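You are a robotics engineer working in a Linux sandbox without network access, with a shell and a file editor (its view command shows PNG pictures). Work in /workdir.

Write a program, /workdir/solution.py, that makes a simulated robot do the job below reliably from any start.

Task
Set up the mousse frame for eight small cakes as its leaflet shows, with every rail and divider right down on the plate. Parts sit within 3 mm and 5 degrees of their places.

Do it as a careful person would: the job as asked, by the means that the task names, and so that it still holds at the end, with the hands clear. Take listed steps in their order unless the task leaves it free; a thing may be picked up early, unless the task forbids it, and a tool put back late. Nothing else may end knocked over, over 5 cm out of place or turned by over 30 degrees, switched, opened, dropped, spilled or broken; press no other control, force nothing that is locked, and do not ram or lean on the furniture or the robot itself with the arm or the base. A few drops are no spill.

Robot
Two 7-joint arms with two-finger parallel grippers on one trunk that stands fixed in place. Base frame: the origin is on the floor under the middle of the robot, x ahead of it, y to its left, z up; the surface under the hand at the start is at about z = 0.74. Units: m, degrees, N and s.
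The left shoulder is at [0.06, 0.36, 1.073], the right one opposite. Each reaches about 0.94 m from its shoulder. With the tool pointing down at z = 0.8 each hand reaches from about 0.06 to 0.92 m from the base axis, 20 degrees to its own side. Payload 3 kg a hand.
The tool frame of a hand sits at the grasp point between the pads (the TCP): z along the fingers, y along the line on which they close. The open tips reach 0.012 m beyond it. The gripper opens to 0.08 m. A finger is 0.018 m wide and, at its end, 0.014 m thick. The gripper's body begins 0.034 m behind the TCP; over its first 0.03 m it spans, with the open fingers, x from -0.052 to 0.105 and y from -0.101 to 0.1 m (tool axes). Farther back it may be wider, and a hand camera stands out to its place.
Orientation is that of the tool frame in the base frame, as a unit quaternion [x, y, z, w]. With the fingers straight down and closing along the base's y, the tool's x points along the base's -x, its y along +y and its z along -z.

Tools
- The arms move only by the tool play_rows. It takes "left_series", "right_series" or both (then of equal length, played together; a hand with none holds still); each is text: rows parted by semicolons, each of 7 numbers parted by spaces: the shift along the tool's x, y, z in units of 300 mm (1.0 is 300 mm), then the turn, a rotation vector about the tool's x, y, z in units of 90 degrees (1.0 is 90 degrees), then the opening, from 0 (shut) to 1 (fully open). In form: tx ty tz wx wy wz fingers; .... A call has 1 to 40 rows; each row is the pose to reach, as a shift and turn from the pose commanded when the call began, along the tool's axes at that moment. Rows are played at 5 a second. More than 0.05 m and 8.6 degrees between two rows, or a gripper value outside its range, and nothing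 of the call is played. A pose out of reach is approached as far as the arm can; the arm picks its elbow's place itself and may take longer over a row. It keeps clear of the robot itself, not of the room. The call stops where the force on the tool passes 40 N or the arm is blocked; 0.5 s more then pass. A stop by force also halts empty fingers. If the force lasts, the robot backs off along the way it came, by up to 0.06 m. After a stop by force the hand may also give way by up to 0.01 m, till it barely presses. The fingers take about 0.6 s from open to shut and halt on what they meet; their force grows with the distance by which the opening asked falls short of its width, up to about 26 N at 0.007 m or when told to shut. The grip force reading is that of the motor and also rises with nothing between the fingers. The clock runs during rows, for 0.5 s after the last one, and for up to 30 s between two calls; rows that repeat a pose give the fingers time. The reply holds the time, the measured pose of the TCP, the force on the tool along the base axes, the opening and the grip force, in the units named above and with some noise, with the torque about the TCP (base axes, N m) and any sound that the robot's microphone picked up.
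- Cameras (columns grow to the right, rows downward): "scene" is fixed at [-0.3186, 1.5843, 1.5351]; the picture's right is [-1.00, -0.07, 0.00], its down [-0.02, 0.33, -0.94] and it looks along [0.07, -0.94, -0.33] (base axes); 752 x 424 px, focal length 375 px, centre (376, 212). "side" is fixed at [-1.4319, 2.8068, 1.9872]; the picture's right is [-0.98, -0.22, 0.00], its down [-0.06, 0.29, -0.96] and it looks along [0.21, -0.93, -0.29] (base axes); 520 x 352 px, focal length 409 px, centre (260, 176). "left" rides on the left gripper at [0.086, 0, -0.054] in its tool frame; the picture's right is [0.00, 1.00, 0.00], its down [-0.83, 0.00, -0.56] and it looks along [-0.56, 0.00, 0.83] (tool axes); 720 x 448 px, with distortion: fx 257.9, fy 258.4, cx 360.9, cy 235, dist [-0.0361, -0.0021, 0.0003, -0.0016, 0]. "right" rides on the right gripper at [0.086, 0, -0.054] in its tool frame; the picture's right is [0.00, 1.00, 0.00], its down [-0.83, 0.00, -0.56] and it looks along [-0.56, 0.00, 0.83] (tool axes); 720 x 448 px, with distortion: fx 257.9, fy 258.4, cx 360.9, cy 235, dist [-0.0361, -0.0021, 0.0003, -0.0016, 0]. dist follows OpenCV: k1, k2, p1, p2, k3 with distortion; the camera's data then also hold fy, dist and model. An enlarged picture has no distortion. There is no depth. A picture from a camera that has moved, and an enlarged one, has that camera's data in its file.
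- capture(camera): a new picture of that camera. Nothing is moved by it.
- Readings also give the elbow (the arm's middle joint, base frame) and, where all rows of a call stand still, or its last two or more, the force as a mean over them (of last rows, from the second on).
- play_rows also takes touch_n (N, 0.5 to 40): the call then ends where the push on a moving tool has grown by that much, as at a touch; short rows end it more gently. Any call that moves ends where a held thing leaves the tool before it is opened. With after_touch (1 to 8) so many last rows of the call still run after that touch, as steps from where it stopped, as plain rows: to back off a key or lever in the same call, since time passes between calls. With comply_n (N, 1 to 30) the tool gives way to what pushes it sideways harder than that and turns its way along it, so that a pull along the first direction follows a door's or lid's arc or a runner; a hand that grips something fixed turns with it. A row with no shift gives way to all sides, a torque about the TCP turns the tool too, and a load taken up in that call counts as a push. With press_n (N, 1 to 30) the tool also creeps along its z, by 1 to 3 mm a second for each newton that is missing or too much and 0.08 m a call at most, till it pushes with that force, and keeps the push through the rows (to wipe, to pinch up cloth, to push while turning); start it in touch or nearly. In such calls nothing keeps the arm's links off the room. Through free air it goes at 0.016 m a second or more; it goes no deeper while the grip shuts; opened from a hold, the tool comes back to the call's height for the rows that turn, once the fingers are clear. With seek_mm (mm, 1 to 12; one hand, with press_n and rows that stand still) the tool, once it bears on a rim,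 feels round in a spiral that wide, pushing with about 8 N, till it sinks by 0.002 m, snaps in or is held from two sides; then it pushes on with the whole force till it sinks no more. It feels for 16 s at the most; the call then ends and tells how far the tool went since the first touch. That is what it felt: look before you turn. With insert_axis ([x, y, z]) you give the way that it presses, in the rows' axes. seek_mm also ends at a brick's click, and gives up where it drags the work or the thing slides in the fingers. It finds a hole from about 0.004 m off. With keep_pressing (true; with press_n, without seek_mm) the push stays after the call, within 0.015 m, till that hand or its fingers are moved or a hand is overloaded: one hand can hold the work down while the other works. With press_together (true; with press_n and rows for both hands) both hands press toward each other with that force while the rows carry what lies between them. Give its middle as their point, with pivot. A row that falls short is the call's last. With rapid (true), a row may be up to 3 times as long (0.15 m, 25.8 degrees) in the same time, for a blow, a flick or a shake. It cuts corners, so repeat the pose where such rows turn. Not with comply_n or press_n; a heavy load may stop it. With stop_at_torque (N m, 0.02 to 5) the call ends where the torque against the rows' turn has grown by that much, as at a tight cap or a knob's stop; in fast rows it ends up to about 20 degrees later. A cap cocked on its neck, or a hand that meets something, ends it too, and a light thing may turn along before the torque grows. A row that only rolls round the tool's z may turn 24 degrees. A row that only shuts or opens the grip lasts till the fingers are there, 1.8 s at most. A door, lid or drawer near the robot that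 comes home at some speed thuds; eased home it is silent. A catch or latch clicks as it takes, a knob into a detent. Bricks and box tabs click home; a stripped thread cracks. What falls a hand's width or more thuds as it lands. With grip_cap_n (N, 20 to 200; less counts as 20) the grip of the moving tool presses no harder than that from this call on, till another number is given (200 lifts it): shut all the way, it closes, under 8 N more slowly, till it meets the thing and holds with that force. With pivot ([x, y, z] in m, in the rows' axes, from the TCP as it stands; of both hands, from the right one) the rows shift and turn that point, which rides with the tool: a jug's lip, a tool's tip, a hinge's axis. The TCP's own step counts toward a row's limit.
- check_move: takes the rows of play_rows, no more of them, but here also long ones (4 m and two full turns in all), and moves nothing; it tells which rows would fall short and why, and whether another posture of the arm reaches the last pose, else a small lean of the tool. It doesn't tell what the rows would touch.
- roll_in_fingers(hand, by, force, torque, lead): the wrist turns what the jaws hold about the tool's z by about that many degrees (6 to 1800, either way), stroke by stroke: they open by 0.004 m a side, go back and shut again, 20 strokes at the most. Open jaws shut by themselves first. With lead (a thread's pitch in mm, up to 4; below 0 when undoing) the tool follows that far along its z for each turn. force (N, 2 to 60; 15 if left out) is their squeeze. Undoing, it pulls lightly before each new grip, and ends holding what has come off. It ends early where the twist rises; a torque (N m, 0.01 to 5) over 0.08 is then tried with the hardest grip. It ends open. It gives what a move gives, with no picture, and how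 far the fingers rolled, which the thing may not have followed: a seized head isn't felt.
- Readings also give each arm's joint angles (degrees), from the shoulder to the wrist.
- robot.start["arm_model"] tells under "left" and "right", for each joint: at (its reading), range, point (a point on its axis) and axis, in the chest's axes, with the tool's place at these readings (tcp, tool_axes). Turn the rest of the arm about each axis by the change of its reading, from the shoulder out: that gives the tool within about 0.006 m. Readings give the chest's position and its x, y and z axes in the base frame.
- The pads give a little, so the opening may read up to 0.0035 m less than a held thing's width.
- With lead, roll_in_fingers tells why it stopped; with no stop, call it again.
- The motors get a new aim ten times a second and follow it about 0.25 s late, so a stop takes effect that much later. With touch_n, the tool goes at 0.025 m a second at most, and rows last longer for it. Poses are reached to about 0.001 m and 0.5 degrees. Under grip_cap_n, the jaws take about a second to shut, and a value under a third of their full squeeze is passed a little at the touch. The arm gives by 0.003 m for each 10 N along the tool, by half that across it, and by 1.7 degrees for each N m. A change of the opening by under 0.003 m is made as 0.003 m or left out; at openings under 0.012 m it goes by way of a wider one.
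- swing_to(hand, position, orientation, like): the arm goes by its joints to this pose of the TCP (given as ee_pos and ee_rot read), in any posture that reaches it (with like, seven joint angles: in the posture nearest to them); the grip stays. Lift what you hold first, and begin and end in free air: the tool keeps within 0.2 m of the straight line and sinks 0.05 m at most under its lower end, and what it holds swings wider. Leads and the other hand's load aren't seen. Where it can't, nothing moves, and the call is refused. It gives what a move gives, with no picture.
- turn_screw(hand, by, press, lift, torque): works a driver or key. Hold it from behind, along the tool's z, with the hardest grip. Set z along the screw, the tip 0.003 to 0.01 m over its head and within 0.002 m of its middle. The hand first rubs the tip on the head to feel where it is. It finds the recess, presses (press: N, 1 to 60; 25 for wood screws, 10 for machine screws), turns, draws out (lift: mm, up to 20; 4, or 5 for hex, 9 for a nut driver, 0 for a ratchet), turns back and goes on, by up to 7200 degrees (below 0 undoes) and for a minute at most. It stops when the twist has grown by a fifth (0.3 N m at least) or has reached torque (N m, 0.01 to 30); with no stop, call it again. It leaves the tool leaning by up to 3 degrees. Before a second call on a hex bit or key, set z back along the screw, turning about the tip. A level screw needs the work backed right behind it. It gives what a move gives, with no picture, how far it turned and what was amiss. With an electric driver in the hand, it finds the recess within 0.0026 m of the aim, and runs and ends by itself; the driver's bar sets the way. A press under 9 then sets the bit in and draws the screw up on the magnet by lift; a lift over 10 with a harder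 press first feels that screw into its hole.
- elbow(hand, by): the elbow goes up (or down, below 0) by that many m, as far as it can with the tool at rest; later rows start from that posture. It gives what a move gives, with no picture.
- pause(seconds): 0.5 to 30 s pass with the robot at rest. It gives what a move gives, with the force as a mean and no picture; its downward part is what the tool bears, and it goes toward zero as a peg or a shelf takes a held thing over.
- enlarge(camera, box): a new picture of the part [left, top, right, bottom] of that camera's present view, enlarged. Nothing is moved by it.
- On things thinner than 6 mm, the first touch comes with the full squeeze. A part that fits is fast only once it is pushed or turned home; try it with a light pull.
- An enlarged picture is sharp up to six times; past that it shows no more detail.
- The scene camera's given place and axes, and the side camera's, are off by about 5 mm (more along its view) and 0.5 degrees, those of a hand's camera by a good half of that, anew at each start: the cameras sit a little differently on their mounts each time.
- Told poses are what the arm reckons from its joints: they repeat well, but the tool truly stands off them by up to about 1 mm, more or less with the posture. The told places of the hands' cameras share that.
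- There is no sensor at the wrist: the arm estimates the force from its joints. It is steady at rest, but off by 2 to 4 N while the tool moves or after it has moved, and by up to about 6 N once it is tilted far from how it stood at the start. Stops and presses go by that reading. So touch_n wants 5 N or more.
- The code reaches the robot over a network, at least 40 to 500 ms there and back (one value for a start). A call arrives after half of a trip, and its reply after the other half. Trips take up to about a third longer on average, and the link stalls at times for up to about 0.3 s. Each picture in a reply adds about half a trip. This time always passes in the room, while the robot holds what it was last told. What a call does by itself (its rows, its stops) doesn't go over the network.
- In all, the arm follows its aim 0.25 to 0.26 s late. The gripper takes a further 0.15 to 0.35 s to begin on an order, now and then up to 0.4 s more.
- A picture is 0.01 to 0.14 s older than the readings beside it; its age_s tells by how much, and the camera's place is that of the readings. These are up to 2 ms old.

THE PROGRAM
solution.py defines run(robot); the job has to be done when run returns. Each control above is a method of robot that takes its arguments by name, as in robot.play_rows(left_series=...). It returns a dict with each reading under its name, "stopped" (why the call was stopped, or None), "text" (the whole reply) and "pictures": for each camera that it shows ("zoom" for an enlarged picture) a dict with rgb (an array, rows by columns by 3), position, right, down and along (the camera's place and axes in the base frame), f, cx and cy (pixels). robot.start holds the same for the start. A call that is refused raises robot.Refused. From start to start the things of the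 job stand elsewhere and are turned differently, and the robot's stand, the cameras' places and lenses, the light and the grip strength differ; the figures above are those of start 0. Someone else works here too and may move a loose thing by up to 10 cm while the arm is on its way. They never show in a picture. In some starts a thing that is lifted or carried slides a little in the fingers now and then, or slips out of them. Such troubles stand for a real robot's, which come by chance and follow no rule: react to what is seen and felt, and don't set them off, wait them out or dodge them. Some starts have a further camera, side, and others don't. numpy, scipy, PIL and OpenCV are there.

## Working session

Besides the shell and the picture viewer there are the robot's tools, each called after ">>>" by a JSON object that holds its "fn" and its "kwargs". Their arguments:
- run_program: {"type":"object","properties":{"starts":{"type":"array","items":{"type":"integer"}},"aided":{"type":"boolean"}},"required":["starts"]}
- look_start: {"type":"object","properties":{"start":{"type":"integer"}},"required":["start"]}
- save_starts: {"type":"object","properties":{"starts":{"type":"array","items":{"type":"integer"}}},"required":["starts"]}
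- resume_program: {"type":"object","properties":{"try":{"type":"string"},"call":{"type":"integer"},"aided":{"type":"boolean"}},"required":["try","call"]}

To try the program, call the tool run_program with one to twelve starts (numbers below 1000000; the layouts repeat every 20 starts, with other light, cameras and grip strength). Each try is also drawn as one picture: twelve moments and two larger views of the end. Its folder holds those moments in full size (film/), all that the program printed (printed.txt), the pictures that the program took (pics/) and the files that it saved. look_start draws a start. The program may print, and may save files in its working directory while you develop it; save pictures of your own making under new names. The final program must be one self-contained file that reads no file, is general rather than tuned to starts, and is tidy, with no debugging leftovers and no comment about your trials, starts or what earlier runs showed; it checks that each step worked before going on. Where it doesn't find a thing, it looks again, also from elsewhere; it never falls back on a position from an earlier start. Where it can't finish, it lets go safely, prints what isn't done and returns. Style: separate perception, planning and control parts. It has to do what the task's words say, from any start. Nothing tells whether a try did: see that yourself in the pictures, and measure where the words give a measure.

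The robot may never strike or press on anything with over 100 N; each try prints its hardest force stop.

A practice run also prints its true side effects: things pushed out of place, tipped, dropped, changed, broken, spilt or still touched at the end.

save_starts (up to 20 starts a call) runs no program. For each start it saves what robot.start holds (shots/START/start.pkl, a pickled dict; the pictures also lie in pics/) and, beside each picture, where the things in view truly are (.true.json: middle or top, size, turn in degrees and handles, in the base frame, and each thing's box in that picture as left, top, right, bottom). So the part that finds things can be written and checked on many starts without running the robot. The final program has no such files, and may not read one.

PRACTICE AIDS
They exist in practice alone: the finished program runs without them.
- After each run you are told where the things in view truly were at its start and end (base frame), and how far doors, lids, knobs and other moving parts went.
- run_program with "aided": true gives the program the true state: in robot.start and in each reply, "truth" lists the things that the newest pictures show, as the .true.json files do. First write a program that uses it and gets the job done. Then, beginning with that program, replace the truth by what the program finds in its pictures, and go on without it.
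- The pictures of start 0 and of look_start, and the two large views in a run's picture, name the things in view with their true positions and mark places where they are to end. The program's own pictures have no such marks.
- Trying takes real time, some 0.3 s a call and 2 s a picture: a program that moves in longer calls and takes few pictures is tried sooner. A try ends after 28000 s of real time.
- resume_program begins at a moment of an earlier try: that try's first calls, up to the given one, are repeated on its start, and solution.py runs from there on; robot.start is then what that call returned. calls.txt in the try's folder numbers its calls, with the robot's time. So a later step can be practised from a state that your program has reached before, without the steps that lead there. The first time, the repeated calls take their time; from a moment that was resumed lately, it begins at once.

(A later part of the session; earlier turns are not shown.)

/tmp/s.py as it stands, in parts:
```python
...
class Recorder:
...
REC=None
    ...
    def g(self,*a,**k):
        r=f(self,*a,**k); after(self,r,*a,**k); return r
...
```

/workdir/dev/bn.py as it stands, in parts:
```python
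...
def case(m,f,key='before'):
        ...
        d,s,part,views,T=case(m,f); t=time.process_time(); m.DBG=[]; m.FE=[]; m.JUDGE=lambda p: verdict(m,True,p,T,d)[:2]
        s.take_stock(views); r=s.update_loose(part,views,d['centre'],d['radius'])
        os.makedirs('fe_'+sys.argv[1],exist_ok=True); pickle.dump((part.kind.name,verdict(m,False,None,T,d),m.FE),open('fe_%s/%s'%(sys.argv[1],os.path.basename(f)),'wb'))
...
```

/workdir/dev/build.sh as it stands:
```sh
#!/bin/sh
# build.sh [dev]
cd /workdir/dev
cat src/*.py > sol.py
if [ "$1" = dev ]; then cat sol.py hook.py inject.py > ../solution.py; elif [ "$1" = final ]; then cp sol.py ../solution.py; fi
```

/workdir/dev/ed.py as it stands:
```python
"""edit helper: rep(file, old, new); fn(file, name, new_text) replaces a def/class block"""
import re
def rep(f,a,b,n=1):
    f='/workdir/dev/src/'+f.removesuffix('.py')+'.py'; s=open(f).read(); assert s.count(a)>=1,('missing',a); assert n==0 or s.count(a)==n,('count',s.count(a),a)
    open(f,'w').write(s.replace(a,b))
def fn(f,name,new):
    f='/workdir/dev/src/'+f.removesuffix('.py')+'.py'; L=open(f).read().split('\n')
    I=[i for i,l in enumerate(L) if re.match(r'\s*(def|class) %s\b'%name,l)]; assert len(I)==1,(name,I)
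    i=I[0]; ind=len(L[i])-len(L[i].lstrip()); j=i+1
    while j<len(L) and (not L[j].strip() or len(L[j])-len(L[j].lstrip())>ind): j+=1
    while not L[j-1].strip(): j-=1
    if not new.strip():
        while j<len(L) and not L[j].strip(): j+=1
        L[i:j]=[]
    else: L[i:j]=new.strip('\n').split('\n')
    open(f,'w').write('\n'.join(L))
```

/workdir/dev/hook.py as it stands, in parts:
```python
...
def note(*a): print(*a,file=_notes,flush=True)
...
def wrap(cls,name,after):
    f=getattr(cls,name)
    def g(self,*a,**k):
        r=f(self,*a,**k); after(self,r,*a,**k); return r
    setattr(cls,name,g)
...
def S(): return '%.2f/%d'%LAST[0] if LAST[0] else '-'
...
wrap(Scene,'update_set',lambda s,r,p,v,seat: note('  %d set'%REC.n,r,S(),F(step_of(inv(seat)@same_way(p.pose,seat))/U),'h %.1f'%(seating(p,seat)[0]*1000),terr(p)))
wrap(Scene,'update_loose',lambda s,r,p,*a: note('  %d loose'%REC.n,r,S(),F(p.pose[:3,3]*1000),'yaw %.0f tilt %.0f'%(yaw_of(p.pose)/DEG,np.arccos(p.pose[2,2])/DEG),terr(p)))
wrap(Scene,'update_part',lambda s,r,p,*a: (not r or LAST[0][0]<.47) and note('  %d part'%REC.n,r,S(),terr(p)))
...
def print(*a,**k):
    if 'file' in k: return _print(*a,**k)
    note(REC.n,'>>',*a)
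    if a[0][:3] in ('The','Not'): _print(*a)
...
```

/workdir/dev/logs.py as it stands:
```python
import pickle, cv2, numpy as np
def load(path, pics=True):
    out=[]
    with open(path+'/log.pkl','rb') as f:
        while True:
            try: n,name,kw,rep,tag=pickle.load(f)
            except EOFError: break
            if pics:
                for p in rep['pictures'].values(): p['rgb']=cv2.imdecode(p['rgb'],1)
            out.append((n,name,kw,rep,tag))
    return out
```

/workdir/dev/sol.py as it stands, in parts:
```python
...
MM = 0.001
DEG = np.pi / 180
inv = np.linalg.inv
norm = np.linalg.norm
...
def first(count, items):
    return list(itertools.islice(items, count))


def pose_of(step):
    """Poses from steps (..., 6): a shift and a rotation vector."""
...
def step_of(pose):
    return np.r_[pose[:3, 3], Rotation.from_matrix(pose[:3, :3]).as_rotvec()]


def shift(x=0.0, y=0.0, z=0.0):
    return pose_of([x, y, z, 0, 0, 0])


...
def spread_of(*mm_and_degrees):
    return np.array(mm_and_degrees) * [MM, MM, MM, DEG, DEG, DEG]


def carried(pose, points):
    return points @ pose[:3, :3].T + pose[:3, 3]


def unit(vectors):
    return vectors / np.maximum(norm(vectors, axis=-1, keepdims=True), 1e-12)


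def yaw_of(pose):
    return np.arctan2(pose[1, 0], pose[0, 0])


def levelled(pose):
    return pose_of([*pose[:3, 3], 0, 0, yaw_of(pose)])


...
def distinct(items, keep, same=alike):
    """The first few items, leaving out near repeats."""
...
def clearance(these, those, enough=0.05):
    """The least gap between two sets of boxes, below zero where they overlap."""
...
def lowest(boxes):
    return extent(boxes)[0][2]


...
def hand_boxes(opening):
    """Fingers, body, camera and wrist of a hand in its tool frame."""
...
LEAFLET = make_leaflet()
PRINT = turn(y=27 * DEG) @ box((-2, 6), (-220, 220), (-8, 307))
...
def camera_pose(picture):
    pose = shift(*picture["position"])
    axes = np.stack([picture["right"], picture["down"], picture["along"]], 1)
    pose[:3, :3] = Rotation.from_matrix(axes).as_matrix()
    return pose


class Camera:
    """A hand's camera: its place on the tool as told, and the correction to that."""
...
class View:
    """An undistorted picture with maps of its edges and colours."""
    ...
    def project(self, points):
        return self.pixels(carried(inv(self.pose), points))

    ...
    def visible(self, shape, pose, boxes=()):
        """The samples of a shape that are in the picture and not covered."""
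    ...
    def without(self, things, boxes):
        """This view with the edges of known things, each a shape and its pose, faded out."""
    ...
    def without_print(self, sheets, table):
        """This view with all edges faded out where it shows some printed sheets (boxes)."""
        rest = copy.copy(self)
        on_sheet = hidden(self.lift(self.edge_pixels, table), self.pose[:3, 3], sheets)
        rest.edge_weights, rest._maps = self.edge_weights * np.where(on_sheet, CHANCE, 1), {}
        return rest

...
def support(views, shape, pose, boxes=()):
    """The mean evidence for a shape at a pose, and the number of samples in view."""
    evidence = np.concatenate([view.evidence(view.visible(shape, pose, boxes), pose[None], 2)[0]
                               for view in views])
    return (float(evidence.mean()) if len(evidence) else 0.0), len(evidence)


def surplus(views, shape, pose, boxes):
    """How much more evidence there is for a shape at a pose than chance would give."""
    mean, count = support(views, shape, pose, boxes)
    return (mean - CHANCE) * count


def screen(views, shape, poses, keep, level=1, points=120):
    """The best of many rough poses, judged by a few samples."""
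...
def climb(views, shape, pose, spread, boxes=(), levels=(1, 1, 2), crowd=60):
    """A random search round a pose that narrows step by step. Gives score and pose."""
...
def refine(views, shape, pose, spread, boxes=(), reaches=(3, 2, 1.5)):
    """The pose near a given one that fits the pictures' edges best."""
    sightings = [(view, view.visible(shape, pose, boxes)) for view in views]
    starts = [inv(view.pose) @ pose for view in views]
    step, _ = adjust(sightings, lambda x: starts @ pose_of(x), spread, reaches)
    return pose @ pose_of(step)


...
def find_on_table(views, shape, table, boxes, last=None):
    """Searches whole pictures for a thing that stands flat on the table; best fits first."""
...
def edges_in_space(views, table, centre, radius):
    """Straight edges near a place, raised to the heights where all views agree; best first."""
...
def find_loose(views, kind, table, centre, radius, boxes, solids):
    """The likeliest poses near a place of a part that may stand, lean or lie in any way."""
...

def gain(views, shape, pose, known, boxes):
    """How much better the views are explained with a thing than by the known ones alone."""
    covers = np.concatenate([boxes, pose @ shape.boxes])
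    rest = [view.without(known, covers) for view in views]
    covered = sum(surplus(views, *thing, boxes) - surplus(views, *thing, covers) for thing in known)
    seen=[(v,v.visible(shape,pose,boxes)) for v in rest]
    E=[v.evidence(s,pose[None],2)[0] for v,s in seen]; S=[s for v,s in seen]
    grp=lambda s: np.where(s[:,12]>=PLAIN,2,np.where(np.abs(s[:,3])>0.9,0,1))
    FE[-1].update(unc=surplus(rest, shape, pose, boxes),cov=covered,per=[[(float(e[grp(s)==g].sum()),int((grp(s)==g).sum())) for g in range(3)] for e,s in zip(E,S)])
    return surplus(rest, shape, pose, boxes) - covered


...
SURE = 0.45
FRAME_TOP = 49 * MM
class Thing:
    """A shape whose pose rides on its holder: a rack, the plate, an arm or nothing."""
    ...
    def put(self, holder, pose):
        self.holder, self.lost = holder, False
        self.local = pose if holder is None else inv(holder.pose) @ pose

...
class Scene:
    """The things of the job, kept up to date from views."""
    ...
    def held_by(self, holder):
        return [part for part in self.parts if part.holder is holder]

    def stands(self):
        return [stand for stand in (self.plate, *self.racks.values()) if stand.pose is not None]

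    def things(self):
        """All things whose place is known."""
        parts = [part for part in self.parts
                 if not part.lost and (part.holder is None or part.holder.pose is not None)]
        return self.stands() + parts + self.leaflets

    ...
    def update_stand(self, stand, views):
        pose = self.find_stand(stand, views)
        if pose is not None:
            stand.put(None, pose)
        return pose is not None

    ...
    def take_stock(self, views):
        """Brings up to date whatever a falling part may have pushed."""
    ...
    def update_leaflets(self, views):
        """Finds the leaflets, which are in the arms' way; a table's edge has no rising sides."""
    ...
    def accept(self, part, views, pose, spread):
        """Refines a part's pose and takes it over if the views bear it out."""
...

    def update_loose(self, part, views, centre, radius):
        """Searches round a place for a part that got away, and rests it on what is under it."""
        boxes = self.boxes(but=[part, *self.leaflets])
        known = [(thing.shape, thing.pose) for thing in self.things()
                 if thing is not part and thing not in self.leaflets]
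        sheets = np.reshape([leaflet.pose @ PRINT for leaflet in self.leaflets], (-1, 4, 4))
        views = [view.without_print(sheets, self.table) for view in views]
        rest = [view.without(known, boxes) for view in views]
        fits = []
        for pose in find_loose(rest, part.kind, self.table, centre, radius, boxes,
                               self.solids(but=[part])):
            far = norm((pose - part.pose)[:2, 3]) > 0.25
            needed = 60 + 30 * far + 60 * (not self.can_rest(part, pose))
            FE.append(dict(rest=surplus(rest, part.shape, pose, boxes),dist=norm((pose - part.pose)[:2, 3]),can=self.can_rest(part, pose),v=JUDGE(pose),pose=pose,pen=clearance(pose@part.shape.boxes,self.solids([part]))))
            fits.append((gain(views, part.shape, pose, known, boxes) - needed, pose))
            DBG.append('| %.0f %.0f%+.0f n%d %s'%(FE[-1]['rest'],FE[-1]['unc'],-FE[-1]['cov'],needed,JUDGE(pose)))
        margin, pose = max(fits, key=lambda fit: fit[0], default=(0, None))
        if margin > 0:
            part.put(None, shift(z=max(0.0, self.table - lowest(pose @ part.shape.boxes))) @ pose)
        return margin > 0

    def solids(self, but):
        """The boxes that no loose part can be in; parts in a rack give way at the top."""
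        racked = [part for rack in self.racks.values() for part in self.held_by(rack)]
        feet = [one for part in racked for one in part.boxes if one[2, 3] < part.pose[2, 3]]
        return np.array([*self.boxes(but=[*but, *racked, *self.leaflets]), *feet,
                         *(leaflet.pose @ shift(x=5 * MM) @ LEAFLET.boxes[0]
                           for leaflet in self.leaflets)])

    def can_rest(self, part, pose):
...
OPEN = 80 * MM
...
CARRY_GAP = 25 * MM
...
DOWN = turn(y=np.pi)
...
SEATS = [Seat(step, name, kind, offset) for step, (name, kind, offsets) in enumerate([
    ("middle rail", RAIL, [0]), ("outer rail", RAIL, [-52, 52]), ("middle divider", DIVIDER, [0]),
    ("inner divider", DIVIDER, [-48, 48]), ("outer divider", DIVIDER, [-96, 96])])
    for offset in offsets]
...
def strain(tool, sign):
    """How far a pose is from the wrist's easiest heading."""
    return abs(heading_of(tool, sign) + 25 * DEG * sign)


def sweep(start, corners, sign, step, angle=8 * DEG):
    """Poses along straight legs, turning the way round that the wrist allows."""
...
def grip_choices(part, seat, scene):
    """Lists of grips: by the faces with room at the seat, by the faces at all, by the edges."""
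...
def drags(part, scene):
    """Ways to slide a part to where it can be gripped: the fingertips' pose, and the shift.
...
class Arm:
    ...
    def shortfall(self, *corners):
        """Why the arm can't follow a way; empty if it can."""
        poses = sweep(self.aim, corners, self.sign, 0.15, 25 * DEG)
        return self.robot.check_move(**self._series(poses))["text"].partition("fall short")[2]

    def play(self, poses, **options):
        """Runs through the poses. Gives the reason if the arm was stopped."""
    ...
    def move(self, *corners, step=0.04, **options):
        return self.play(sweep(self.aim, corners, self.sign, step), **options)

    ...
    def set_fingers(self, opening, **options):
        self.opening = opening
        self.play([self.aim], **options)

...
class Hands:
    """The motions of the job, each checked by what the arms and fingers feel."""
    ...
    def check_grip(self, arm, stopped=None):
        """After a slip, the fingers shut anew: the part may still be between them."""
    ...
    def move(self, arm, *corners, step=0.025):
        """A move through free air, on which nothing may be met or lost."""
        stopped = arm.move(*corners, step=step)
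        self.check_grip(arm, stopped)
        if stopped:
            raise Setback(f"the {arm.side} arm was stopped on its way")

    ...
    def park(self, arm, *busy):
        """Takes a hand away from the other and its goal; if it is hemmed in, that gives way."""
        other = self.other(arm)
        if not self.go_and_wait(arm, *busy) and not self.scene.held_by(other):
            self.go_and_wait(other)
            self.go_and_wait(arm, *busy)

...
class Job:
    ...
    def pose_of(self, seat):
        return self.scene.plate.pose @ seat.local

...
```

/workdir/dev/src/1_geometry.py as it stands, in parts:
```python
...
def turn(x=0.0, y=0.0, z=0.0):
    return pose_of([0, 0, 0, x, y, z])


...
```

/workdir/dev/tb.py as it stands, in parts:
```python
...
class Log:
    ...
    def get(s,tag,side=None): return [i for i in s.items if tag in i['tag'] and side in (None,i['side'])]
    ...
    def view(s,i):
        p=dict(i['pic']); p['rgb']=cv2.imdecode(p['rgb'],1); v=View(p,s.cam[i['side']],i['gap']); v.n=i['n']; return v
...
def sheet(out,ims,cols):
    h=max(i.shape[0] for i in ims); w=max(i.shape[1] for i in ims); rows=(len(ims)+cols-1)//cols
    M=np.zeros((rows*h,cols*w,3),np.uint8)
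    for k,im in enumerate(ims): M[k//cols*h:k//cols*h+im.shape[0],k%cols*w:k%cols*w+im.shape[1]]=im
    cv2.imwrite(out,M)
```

```bash
cd /workdir/dev; python - <<'E'
from ed import *
fn('3_perception','gain','''
def gain(views, shape, pose, known, boxes):
    """How much better the views are explained with a thing than by the known ones alone.

    It counts for the thing if it covers edges that were expected and aren't seen.
    """
    covers = np.concatenate([boxes, pose @ shape.boxes])
    own = surplus([view.without(known, covers) for view in views], shape, pose, boxes)
    excused = sum(surplus(views, *thing, covers) - surplus(views, *thing, boxes) for thing in known)
    return own + min(own, excused)
''')
fn('4_scene','update_loose','''
    def update_loose(self, part, views, centre, radius):
        """Searches round a place for a part that got away, and rests it on what is under it."""
        boxes = self.boxes(but=[part, *self.leaflets])
        known = [(thing.shape, thing.pose) for thing in self.things()
                 if thing is not part and thing not in self.leaflets]
        sheets = np.reshape([leaflet.pose @ PRINT for leaflet in self.leaflets], (-1, 4, 4))
        views = [view.without_print(sheets, self.table) for view in views]
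        rest = [view.without(known, boxes) for view in views]
        fits = [(gain(views, part.shape, pose, known, boxes) - self.doubt(part, pose), pose)
                for pose in find_loose(rest, part.kind, self.table, centre, radius, boxes,
                                       self.solids(but=[part]))]
        margin, pose = max(fits, key=lambda fit: fit[0], default=(0, None))
        if margin > 0:
            part.put(None, shift(z=max(0.0, self.table - lowest(pose @ part.shape.boxes))) @ pose)
        return margin > 0
''')
fn('4_scene','can_rest','''
    def doubt(self, part, pose):
        """The evidence needed for a pose: more if it is far off, or if the part couldn't rest."""
        boxes = pose @ part.shape.boxes
        square = np.abs(pose[2, 1:3]).max() > np.cos(6 * DEG)
        rests = (square and lowest(boxes) < self.table + 4 * MM
                 or clearance(boxes, self.boxes(but=[part])[1:]) < 6 * MM)
        return 60 + 30 * (norm((pose - part.pose)[:2, 3]) > 0.25) + 60 * (not rests)
''')
E
./build.sh; grep -n "DBG\|FE\[\|JUDGE" sol.py; cp sol.py v3.py; cat > t26.py <<'E'
from sol import *
import pickle,glob,cv2
done=set()
for d in sorted(glob.glob('/workdir/runs/0[12]*'),reverse=True):
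    n=int(d.split('start')[1])
    if n in done or len(done)>=45: continue
    try: f=open(d+'/log.pkl','rb')
    except: continue
    done.add(n); T={}; V={}; st=None
    for i in range(12):
        _,name,kw,rep,_=pickle.load(f)
        if i==0: st=rep
        for t in rep.get('truth') or []: T.setdefault(t['name'],t)
        if name=='capture' and kw['camera'] not in V:
            c=kw['camera']; p=rep['pictures'][c]; p['rgb']=cv2.imdecode(p['rgb'],1)
            tool=shift(*st[c+'_ee_pos']); tool[:3,:3]=Rotation.from_quat(st[c+'_ee_rot']).as_matrix()
            cam=Camera(st['pictures'][c],tool); V[c]=View(p,cam,list(camera_pose(p)@inv(cam.mount)@hand_boxes(OPEN)))
    s=Scene(); any(s.update_stand(s.plate,[v]) for v in V.values()); s.update_leaflets(list(V.values()))
    t=T.get('frame leaflet'); L=[(l.pose@shift(x=.0965))[:2,3] for l in s.leaflets]
    print(n,len(L),'err',t and L and round(min(norm(l-t['centre'][:2]) for l in L)*1000),end=' | ',flush=True)
E
(python t26.py > o2.txt 2>&1 & python bn.py v3 0/2 > o0.txt & python bn.py v3 1/2 > o1.txt; wait); cat o2.txt; cat o0.txt o1.txt | awk '{print $2,$4,$6}' | sort | uniq -c
```

```text
Still running in the background as job /tmp/bash_jobs.1000/b09287fa4f21 (pid 8946).
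```

```bash
cd /workdir/dev; cat > inject_lift.py <<'E'


# ---- induced drops during the lift and early in the carry, development only
_rng=None; _dropped=collections.Counter()
def rng():
    global _rng
    if _rng is None: _rng=np.random.default_rng(int(abs(REC.start['left_ee_pos'][0]*1e4+REC.start['pictures']['left']['rgb'].mean()*1000)))
    return _rng
def drop(s,part,poses,k,what):
    arm=part.holder; _dropped[part]+=1
    if k: s.check_grip(arm,arm.play(poses[:k]))
    arm.opening=arm.gap+0.008
    arm.play((poses[k:]+[poses[-1]]*3)[:3]); arm.set_fingers(arm.opening+0.003); arm.move(shift(z=0.03)@arm.aim); arm.set_fingers(0)
    note('  %d INDUCED %s %d/%d'%(REC.n,what,k,len(poses)))
    s.check_grip(arm)
_lift=Hands.lift
def lift(s,part):
    arm=part.holder; rise=s.scene.table+FRAME_TOP+CARRY_GAP-lowest(part.boxes)
    if rise>0.02 and rng().random()<(0.55,0.25,0)[min(2,_dropped[part])]:
        way=turn(z=rng().uniform(0,7))[:3,0]*rng().uniform(0,0.025)
        top=shift(z=rise)@arm.aim
        poses=sweep(arm.aim,[top,shift(*way)@top],arm.sign,0.012)
        drop(s,part,poses,int(rng().uniform(0.3,1)*len(poses)),'LIFT')
    _lift(s,part)
Hands.lift=lift
_carry=Hands.carry
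def carry(s,part,place,entry):
    arm=part.holder
    if _dropped[part]<1 and norm(place[:2,3]-s.scene.plate.pose[:2,3])<0.11 and rng().random()<0.7:
        up=shift(z=s.scene.table+FRAME_TOP+CARRY_GAP+20*MM-place[2,3])
        tool=min([up@place@turn(z=h)@inv(part.local) for h in (0,np.pi)],key=lambda t:strain(t,arm.sign))
        if not arm.shortfall(tool):
            other=s.other(arm)
            if norm(other.pose[:2,3]-tool[:2,3])<0.25: s.park(other)
            poses=sweep(arm.aim,[tool],arm.sign,0.02)
            drop(s,part,poses,int(rng().uniform(0,1)**2*len(poses)),'CARRY')
    return _carry(s,part,place,entry)
Hands.carry=carry
E
sleep 540; cat o2.txt
```

```text
136 1 err 5 | 60 2 err 6 | 59 1 err 1 | 58 1 err 1 | 57 1 err 2 | 56 1 err 269 | 55 2 err 1 | 54 2 err 6 | 53 2 err 6 | 52 2 err 0 | 51 2 err 1 | 50 2 err 1 | 49 2 err 2 | 48 1 err 3 | 47 1 err 0 | 46 2 err 9 | 45 1 err 2 | 44 2 err 7 | 43 1 err 2 | 42 1 err 6 | 41 2 err 3 | 39 1 err 3 | 38 1 err 4 | 37 2 err 5 | 40 2 err 3 | 36 1 err 3 | 35 2 err 3 | 34 2 err 4 | 33 1 err 7 | 32 2 err 6 | 27 2 err 6 | 31 2 err 5 | 29 2 err 1 | 28 1 err 5 | 25 2 err 3 | 26 2 err 10 | 22 2 err 2 | 21 2 err 0 | 19 1 err 6 | 18 1 err 4 | 17 2 err 3 | 16 1 err 3 | 13 1 err 5 | 0 2 err 3 | 4 1 err 2 | 
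```

```bash
cd /workdir/dev; cat o0.txt o1.txt | awk '{print $2,$4,$6}' | sort | uniq -c; sort o0.txt o1.txt | grep -v -E "now (ok|none)" | cut -c1-150; cat > t27.py <<'E'
from sol import *
import pickle,cv2,sys
from tb import sheet
f=open('/workdir/runs/%s/log.pkl'%sys.argv[1],'rb'); V={}; T={}
for i in range(12):
    _,name,kw,rep,_=pickle.load(f)
    if i==0: st=rep
    for t in rep.get('truth') or []: T.setdefault(t['name'],t)
    if name=='capture' and kw['camera'] not in V:
        c=kw['camera']; p=rep['pictures'][c]; p['rgb']=cv2.imdecode(p['rgb'],1)
        tool=shift(*st[c+'_ee_pos']); tool[:3,:3]=Rotation.from_quat(st[c+'_ee_rot']).as_matrix()
        cam=Camera(st['pictures'][c],tool); V[c]=View(p,cam,list(camera_pose(p)@inv(cam.mount)@hand_boxes(OPEN)))
s=Scene(); any(s.update_stand(s.plate,[v]) for v in V.values())
t=T['frame leaflet']; L=shift(*t['centre'][:2],.74)@turn(z=(t['yaw']+90)*DEG)@shift(x=-.0965)
sides = copy.copy(LEAFLET); sides.samples = LEAFLET.samples[LEAFLET.samples[:, 5] > 0.5]
ims=[]
for c,v in V.items():
    _,p=climb([v],LEAFLET,L,spread_of(4,4,1.5,0,0,2),s.boxes())
    print(c,'true',support([v],LEAFLET,p,s.boxes()),support([v],sides,p,s.boxes()))
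    im=v.rgb.clip(0,255).astype(np.uint8)[:,:,::-1].copy()
    for pose in find_on_table([v],LEAFLET,s.table,s.boxes()):
        print('   ',(pose[:2,3]-L[:2,3]).round(3),round((yaw_of(pose)-yaw_of(L))/DEG),np.round(support([v],LEAFLET,pose,s.boxes()),2),np.round(support([v],sides,pose,s.boxes()),2))
    for u,w in v.project(carried(p,v.visible(LEAFLET,p,s.boxes())[:,:3])): cv2.circle(im,(int(u+.5),int(w+.5)),1,(0,255,0),-1)
    ims.append(im[::-1,::-1].copy())
sheet('a.png',ims,2)
E
python t27.py 020_start56
```

```text
      4 div MISS ok
    159 div ok ok
      1 rai FALSE ok
      1 rai MISS MISS
      7 rai MISS ok
     11 rai none none
      1 rai ok FALSE
     75 rai ok ok
015_start27_0156 rai was ok now FALSE 16s
023_start136_0105 rai was MISS now MISS 9s
left true (0.6082693934440613, 138) (0.7525491118431091, 70)
    [ 0.134 -0.341] 61 [  0.75 115.  ] [ 0.38 33.  ]
    [ 0.131 -0.339] 61 [  0.74 116.  ] [ 0.36 33.  ]
    [ 0.128 -0.337] 61 [  0.73 120.  ] [ 0.37 35.  ]
    [ 0.113 -0.325] 61 [  0.67 126.  ] [ 0.26 39.  ]
    [ 0.124 -0.333] 61 [  0.69 118.  ] [ 0.33 36.  ]
    [ 0.102 -0.317] 61 [  0.63 132.  ] [ 0.24 41.  ]
    [-0.006 -0.001] 1 [  0.62 138.  ] [ 0.53 70.  ]
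    [-0.002 -0.003] 2 [  0.62 138.  ] [ 0.76 70.  ]
right true (0.5363858342170715, 185) (0.4448868930339813, 65)
    [-0.007 -0.005] 1 [  0.57 185.  ] [ 0.45 65.  ]
    [-0.007 -0.005] 1 [  0.57 185.  ] [ 0.45 65.  ]
    [-0.007 -0.005] 1 [  0.56 185.  ] [ 0.48 65.  ]
    [-0.006 -0.004] 0 [  0.56 185.  ] [ 0.43 65.  ]
    [-0.004 -0.003] 1 [  0.58 133.  ] [ 0.41 65.  ]
    [0.008 0.093] 0 [  0.5 144. ] [ 0.31 41.  ]
    [0.008 0.094] 0 [  0.49 144.  ] [ 0.32 41.  ]
    [-0.021 -0.105] 0 [  0.41 196.  ] [ 0.23 76.  ]
```

View /workdir/dev/a.png

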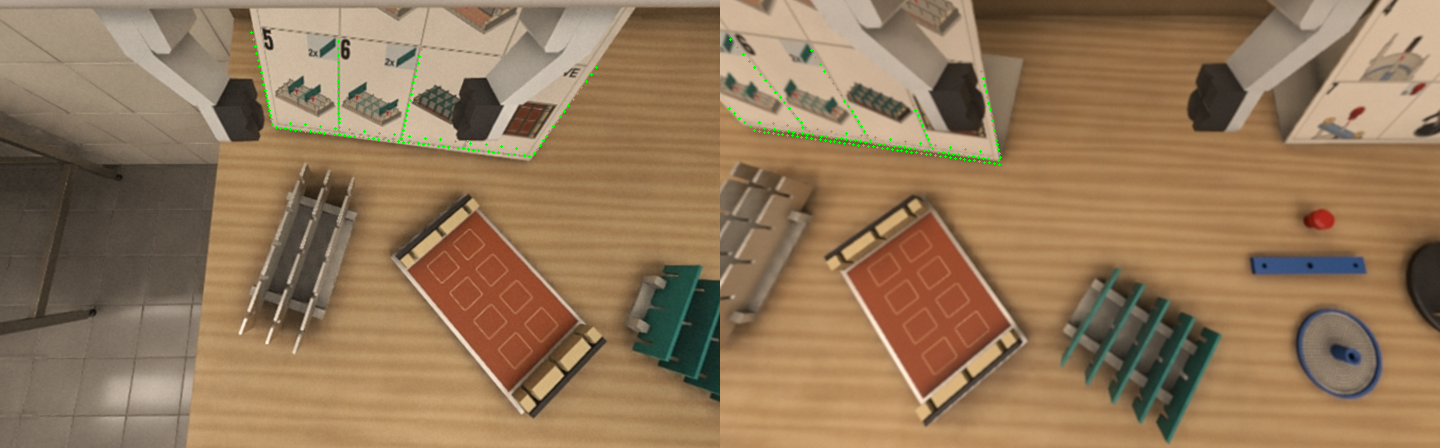

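```bash
cd /workdir/dev; python - <<'E'
from ed import *
fn('4_scene','update_leaflets','''
    def update_leaflets(self, views):
        """Finds the leaflets, which are in the arms' way; a lone edge has no rising sides."""
        sides, boxes = copy.copy(LEAFLET), self.boxes()
        sides.samples = LEAFLET.samples[LEAFLET.samples[:, 5] > 0.5]
        fits = [([view], pose) for view in views
                for pose in find_on_table([view], LEAFLET, self.table, boxes)]
        for seen, pose in sorted(fits, key=lambda fit: -surplus(fit[0], sides, fit[1], boxes)):
            mean, count = support(seen, LEAFLET, pose, self.boxes())
            side_mean, side_count = support(seen, sides, pose, self.boxes())
            if (mean > SURE and count > 70 and side_mean > 0.25 and side_count > 10
                    and pose[:2, 0] @ pose[:2, 3] > 0
                    and clearance(pose @ LEAFLET.boxes, self.boxes()[1:]) > 0):
                self.leaflets.append(Thing(LEAFLET, pose))
''')
E
./build.sh; (python t26.py > o2.txt 2>&1 &) ; python bn.py v1 0/1 015_start27_0156; python bn.py v2 0/1 015_start27_0156; python t25.py v3 015_start27_0156 015_start27_0156 | head -8; python - <<'E'
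import pickle
for v in ('v1','v2'):
  for c in pickle.load(open('/workdir/dev/fe_%s/015_start27_0156.pkl'%v,'rb'))[2]: print(v,c['v'],c['pose'][:3,3].round(4),c['pose'][2,:3].round(2),round(c['pen']*1000,1))
E
```

```text
015_start27_0156 rai was ok now ok 13s | 113 125+109 n60 ok | 45 47+60 n60 FA | 21 32+75 n60 FA | 21 32+75 n60 FA
015_start27_0156 rai was ok now FALSE 12s | 17 17-0 n120 FA | -11 -11-0 n120 FA | -2 -2-0 n150 FA | 46 50+59 n60 FA
015_start27_0156 3 true 111 [(0.46622729301452637, 241), (0.5658657550811768, 284), (0.4703964293003082, 184)] pen -0.2
v1 ok [0.5168 0.0769 0.7705] [-0.  1.  0.] -0.3
v1 FA [0.4728 0.0963 0.7712] [-0.01  1.    0.02] -0.8
v1 FA [0.5606 0.0573 0.7703] [ 0.01 -1.    0.  ] -0.3
v1 FA [0.5607 0.0573 0.7702] [ 0.   -1.   -0.01] -0.1
v2 FA [0.3442 0.2372 0.8044] [-0.14 -0.5   0.85] 30.7
v2 FA [ 0.3212 -0.073   0.7523] [ 0.12 -0.87  0.47] -11.3
v2 FA [ 0.3192 -0.1634  0.7497] [ 0.02 -0.87  0.5 ] -3.6
v2 FA [0.4729 0.0965 0.7707] [-0.    1.    0.01] -0.3Traceback (most recent call last):
  File "/workdir/dev/t25.py", line 15, in <module>
    E=edges_in_space(rest,s.table,d['centre'],d['radius'],keep=400)
TypeError: edges_in_space() got an unexpected keyword argument 'keep'
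```

View /workdir/dev/a.png

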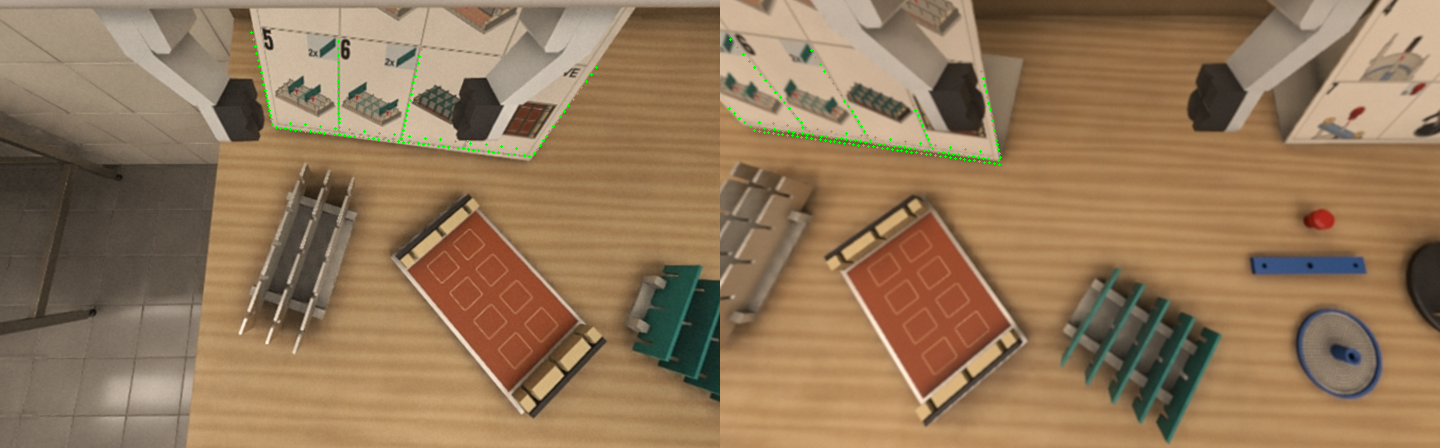

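```bash
cd /workdir/dev; python - <<'E'
from ed import *
fn('3_perception','find_loose','''
def laid_on_edges(views, kind, table, centre, radius):
    """Rough poses that put a long edge of a part on an edge near a place."""
    rolls = [turn(x=angle * DEG) @ shift(0, y * MM, z * MM)
             for angle in range(0, 360, 10) for y in (-2, 2) for z in (-20, 20)]
    rough = [np.zeros((0, 4, 4))]
    for start, run in distinct(edges_in_space(views, table, centre, radius), 40, in_line):
        along = pose_of([*(start + run / 2), 0, 0, np.arctan2(run[1], run[0])])
        along = along @ turn(y=-np.arcsin(unit(run)[2]))
        slack = max(0.0, kind.half - norm(run) / 2)
        rough += [along @ shift(x=slide) @ rolls for slide in (-0.7 * slack, 0, 0.7 * slack)]
    rough = np.concatenate(rough)
    rough = rough[rough[:, 2, 3] - 20 * MM * np.abs(rough[:, 2, 2]) > table - 4 * MM]
    slides = np.array([shift(x=slide) for slide in np.arange(-kind.half, kind.half, 2.5 * MM)])
    return [screen(views, kind.shape, pose @ slides, keep=1, points=250)[0]
            for pose in screen(views, kind.shape, rough, keep=60)]


def find_loose(views, kind, rough, boxes, solids):
    """From rough poses, the likeliest ones of a part that may stand, lean or lie in any way."""
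    shape, pitch = kind.shape, kind.notches[1] - kind.notches[0]

    def possible(pose, tolerance):
        return (clearance(pose @ shape.boxes, solids) > -tolerance
                and clearance(pose @ shape.boxes, boxes) < 12 * MM)

    def fitted(poses):
        fits = [climb(views, shape, pose, spread_of(3, 2.5, 2.5, 8, 2, 2), boxes) for pose in poses]
        return [fit for fit in fits if possible(fit[1], 3.5 * MM)]

    def best(fits, count):
        return distinct([pose for _, pose in sorted(fits, key=lambda fit: -fit[0])], count)

    rough = np.reshape([pose for pose in rough if possible(pose, 12 * MM)], (-1, 4, 4))
    rough = screen(views, shape, rough, keep=12, points=400)
    fits = fitted(rough)
    fits += fitted(pose @ change for pose in distinct(best(fits, 3) + rough[:2], 4)
                   for change in (turn(x=np.pi), shift(x=-pitch), shift(x=pitch)))
    for pose in best(fits, 4):
        _, pose = climb(views, shape, pose, spread_of(2, 1.5, 1.5, 6, 1, 1), boxes)
        for _ in range(2):
            pose = refine(views, shape, pose, spread_of(2, 2, 2, 5, 2, 2), boxes)
        yield pose
''')
rep('4_scene','''        fits = [(gain(views, part.shape, pose, known, boxes) - self.doubt(part, pose), pose)
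                for pose in find_loose(rest, part.kind, self.table, centre, radius, boxes,
                                       self.solids(but=[part]))]
''','''        rough = [part.pose, *laid_on_edges(rest, part.kind, self.table, centre, radius)]
        fits = [(gain(views, part.shape, pose, known, boxes) - self.doubt(part, pose), pose)
                for pose in find_loose(rest, part.kind, rough, boxes, self.solids(but=[part]))]
''')
E
./build.sh; cp sol.py v4.py; sed -i 's/        s.take_stock(views); r=/        if os.environ.get("FORGET"): part.local=part.local.copy(); part.local[2,3]+=0.15\n        s.take_stock(views); r=/' bn.py; cat o2.txt; export FORGET=1; (python bn.py v4 0/2 > o0.txt & python bn.py v4 1/2 > o1.txt; wait); cat o0.txt o1.txt | awk '{print $2,$4,$6}' | sort | uniq -c
```

```text
136 1 err 7 | 60 2 err 6 | 59 1 err 2 | 58 1 err 4 | 57 1 err 2 | 56 1 err 2 | 55 2 err 1 | 54 2 err 2 | 53 2 err 4 | 52 2 err 0 | 51 2 err 1 | 50 2 err 1 | 49 2 err 2 | 48 1 err 3 | 47 1 err 0 | 46 2 err 9 | 45 1 err 2 | 44 2 err 1 | 43 1 err 2 | 42 1 err 5 | 41 2 err 3 | 39 1 err 4 | 38 1 err 5 | 37 2 err 5 | 40 2 err 3 | 36 1 err 3 | 35 2 err 3 | 34 2 err 1 | 33 1 err 7 | 32 2 err 6 | 27 2 err 2 | 31 2 err 5 | 29 2 err 1 | 28 1 err 6 | 25 2 err 5 | 26 2 err 10 | 22 2 err 7 | 21 2 err 3 | 19 1 err 6 | 18 1 err 1 | 17 2 err 3 | 16 1 err 3 | 13 1 err 5 | 0 2 err 3 | 
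Still running in the background as job /tmp/bash_jobs.1000/927c605edd28 (pid 9355).
```

```bash
cd /workdir/dev; cat > t28.py <<'E'
from bn import *
import sol as m
from sol import *
U=spread_of(1,1,1,1,1,1)
d,s,part,views,T=case(m,'bench/%s.pkl'%sys.argv[1])
s.take_stock(views); print(s.update_loose(part,views,d['centre'],d['radius']),part.pose[:3,3])
for p in s.held_by(s.racks[part.kind]): print('racked',(step_of(p.local)/U).round(1),clearance(p.boxes,part.boxes))
t=time.time()
for G in grip_choices(part,SEATS[1],s): print(len(G),[(step_of(inv(part.pose)@g.pose@DOWN)/U).round().tolist() for g in G[:2]])
print(time.time()-t)
for touch,way in first(3,drags(part,s)): print((step_of(inv(levelled(part.pose))@touch@DOWN)/U).round(),(inv(levelled(part.pose))[:3,:3]@way).round(3))
print(time.time()-t, (step_of(inv(levelled(part.pose))@part.pose)/U).round())
E
python t28.py 023_start136_0078
```

```text
True [0.50082677 0.30193984 0.77393436]
racked [  0. -36.  26.   0.   0.   0.] -0.0034744078906797623
0 []
0 []
32 [[-36.0, -3.0, 1.0, 76.0, -0.0, -0.0], [-36.0, -3.0, 1.0, -0.0, 110.0, -142.0]]
3.519615411758423
[-0. 13. 28.  0. -0. 90.] [ 0.   -0.03  0.  ]
[ -0.  13.  28.  -0.  -0. -90.] [ 0.   -0.03  0.  ]
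[-0. 13. 28.  0. -0.  0.] [ 0.   -0.03  0.  ]
4.007674694061279 [  0.   0.   0. -42.  -0.  -0.]
```

```bash
cd /workdir/dev; python - <<'E'
from ed import *
rep('4_scene','''        if margin > 0:
            part.put(None, shift(z=max(0.0, self.table - lowest(pose @ part.shape.boxes))) @ pose)
        return margin > 0
''','''        if margin <= 0:
            return False
        part.put(None, shift(z=max(0.0, self.table - lowest(pose @ part.shape.boxes))) @ pose)
        for other in self.racked():
            if clearance(other.boxes, part.boxes) < 2 * MM:
                self.update_leaning(other, views)
        return True

    def update_leaning(self, part, views):
        """Measures a part in its rack that another may have pushed over to one side."""
        foot, spread = part.pose @ shift(z=-20 * MM), spread_of(1, 0.6, 0.3, 1.5, 0.2, 0.3)
        fits = [climb(views, part.shape, levelled(foot) @ turn(x=lean * DEG) @ shift(z=20 * MM),
                      spread, self.boxes(but=[part])) for lean in (-6, 0, 6)]
        self.accept(part, views, max(fits, key=lambda fit: fit[0])[1], spread)
''')
rep('4_scene','''        racked = [part for rack in self.racks.values() for part in self.held_by(rack)]
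        feet = [one for part in racked for one in part.boxes if one[2, 3] < part.pose[2, 3]]
        return np.array([*self.boxes(but=[*but, *racked, *self.leaflets]), *feet,
                         *(leaflet.pose @ shift(x=5 * MM) @ LEAFLET.boxes[0]
                           for leaflet in self.leaflets)])
''','''        feet = [one for part in self.racked() for one in part.boxes if one[2, 3] < part.pose[2, 3]]
        sheets = [leaflet.pose @ shift(x=5 * MM) @ LEAFLET.boxes[0] for leaflet in self.leaflets]
        return np.array([*self.boxes(but=[*but, *self.racked(), *self.leaflets]), *feet, *sheets])
''')
rep('4_scene','''    def stands(self):''','''    def racked(self):
        return [part for rack in self.racks.values() for part in self.held_by(rack)]

    def stands(self):''')
E
./build.sh; for c in 0078 0170; do python t28.py 023_start136_$c; done
```

```text
True [0.50082677 0.30193984 0.77393436]
racked [  0.1 -37.4  25.    6.6   0.1   0.4] 9.889908035966809e-05
0 []
0 []
0 []
3.412245988845825
[-0. 13. 28.  0. -0. 90.] [ 0.   -0.03  0.  ]
[ -0.  13.  28.  -0.  -0. -90.] [ 0.   -0.03  0.  ]
[-0. 13. 28.  0. -0.  0.] [ 0.   -0.03  0.  ]
3.9008781909942627 [  0.   0.   0. -42.  -0.  -0.]
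True [0.50116545 0.30271099 0.77384524]
racked [  0.4 -37.   26.3   5.   -0.3  -0.1] -0.0021233200909696274
0 []
0 []
32 [[-36.0, -3.0, 1.0, 75.0, -0.0, -0.0], [-36.0, -3.0, 1.0, -0.0, 110.0, -142.0]]
3.5506956577301025
[ 0. 13. 28.  0. -0. 90.] [ 0.   -0.03  0.  ]
[  0.  13.  28.  -0.  -0. -90.] [ 0.   -0.03  0.  ]
[ 0. 13. 28.  0. -0.  0.] [ 0.   -0.03  0.  ]
4.1369616985321045 [  0.  -0.   0. -42.   0.   0.]
```

```bash
cd /workdir/dev; for i in $(seq 57); do pgrep -f bn.py >/dev/null || break; sleep 10; done; cat o0.txt o1.txt | awk '{print $2,$4,$6}' | sort | uniq -c; sort o0.txt o1.txt | grep -v -E "now (ok|none)" | cut -c1-150
```

```text
      4 div MISS ok
    158 div ok ok
      6 rai none none
      1 rai ok MISS
     75 rai ok ok
015_start27_0156 rai was ok now MISS 12s
```

```bash
cd /workdir/dev; for i in $(seq 30); do pgrep -f bn.py >/dev/null || break; sleep 5; done; cat o0.txt o1.txt | awk '{print $2,$4,$6}' | sort | uniq -c; cp inject_lift.py inject.py; python - <<'E'
s=open('/workdir/dev/hook.py').read()
s=s.replace("wrap(Scene,'update_loose',lambda s,r,p,*a: note('  %d loose'%REC.n,r,S(),","_gain=gain; G=[]\ndef gain(*a): G.append(_gain(*a)); return G[-1]\ndef GS():\n    t='/'.join('%.0f'%g for g in G); G.clear(); return t or '-'\nwrap(Scene,'update_loose',lambda s,r,p,*a: note('  %d loose'%REC.n,r,GS(),")
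open('/workdir/dev/hook.py','w').write(s)
E
./build.sh dev; python -c "import ast;ast.parse(open('../solution.py').read())"; awk 'length>100' sol.py
cat > sm.sh <<'E'
#!/bin/sh
# one line per try, then the unusual notes
for d in /workdir/runs/$1_*; do n=$d/notes.txt
echo "== $(basename $d) calls $(wc -l < $d/calls.txt) drops $(grep -c INDUCED $n) slips $(grep -c 'slipped out' $n) looseF $(grep -c 'loose False' $n) drag $(grep -c 'drag True' $n) room $(grep -c 'make_room True' $n) table $(grep -c 'put_on_table True' $n) $(tail -1 $n)"
grep ">>" $n | grep -v "slipped out\|is set up" | cut -c1-120 | head -${N:-6}
grep "stop" $n | grep -v "left the tool\|changed by as much\|>>" | cut -c1-100 | head -3
done
E
chmod +x sm.sh
```

```text
      4 div MISS ok
    159 div ok ok
      1 rai FALSE ok
      1 rai MISS MISS
      7 rai MISS ok
     11 rai none none
      1 rai ok MISS
     75 rai ok ok
```

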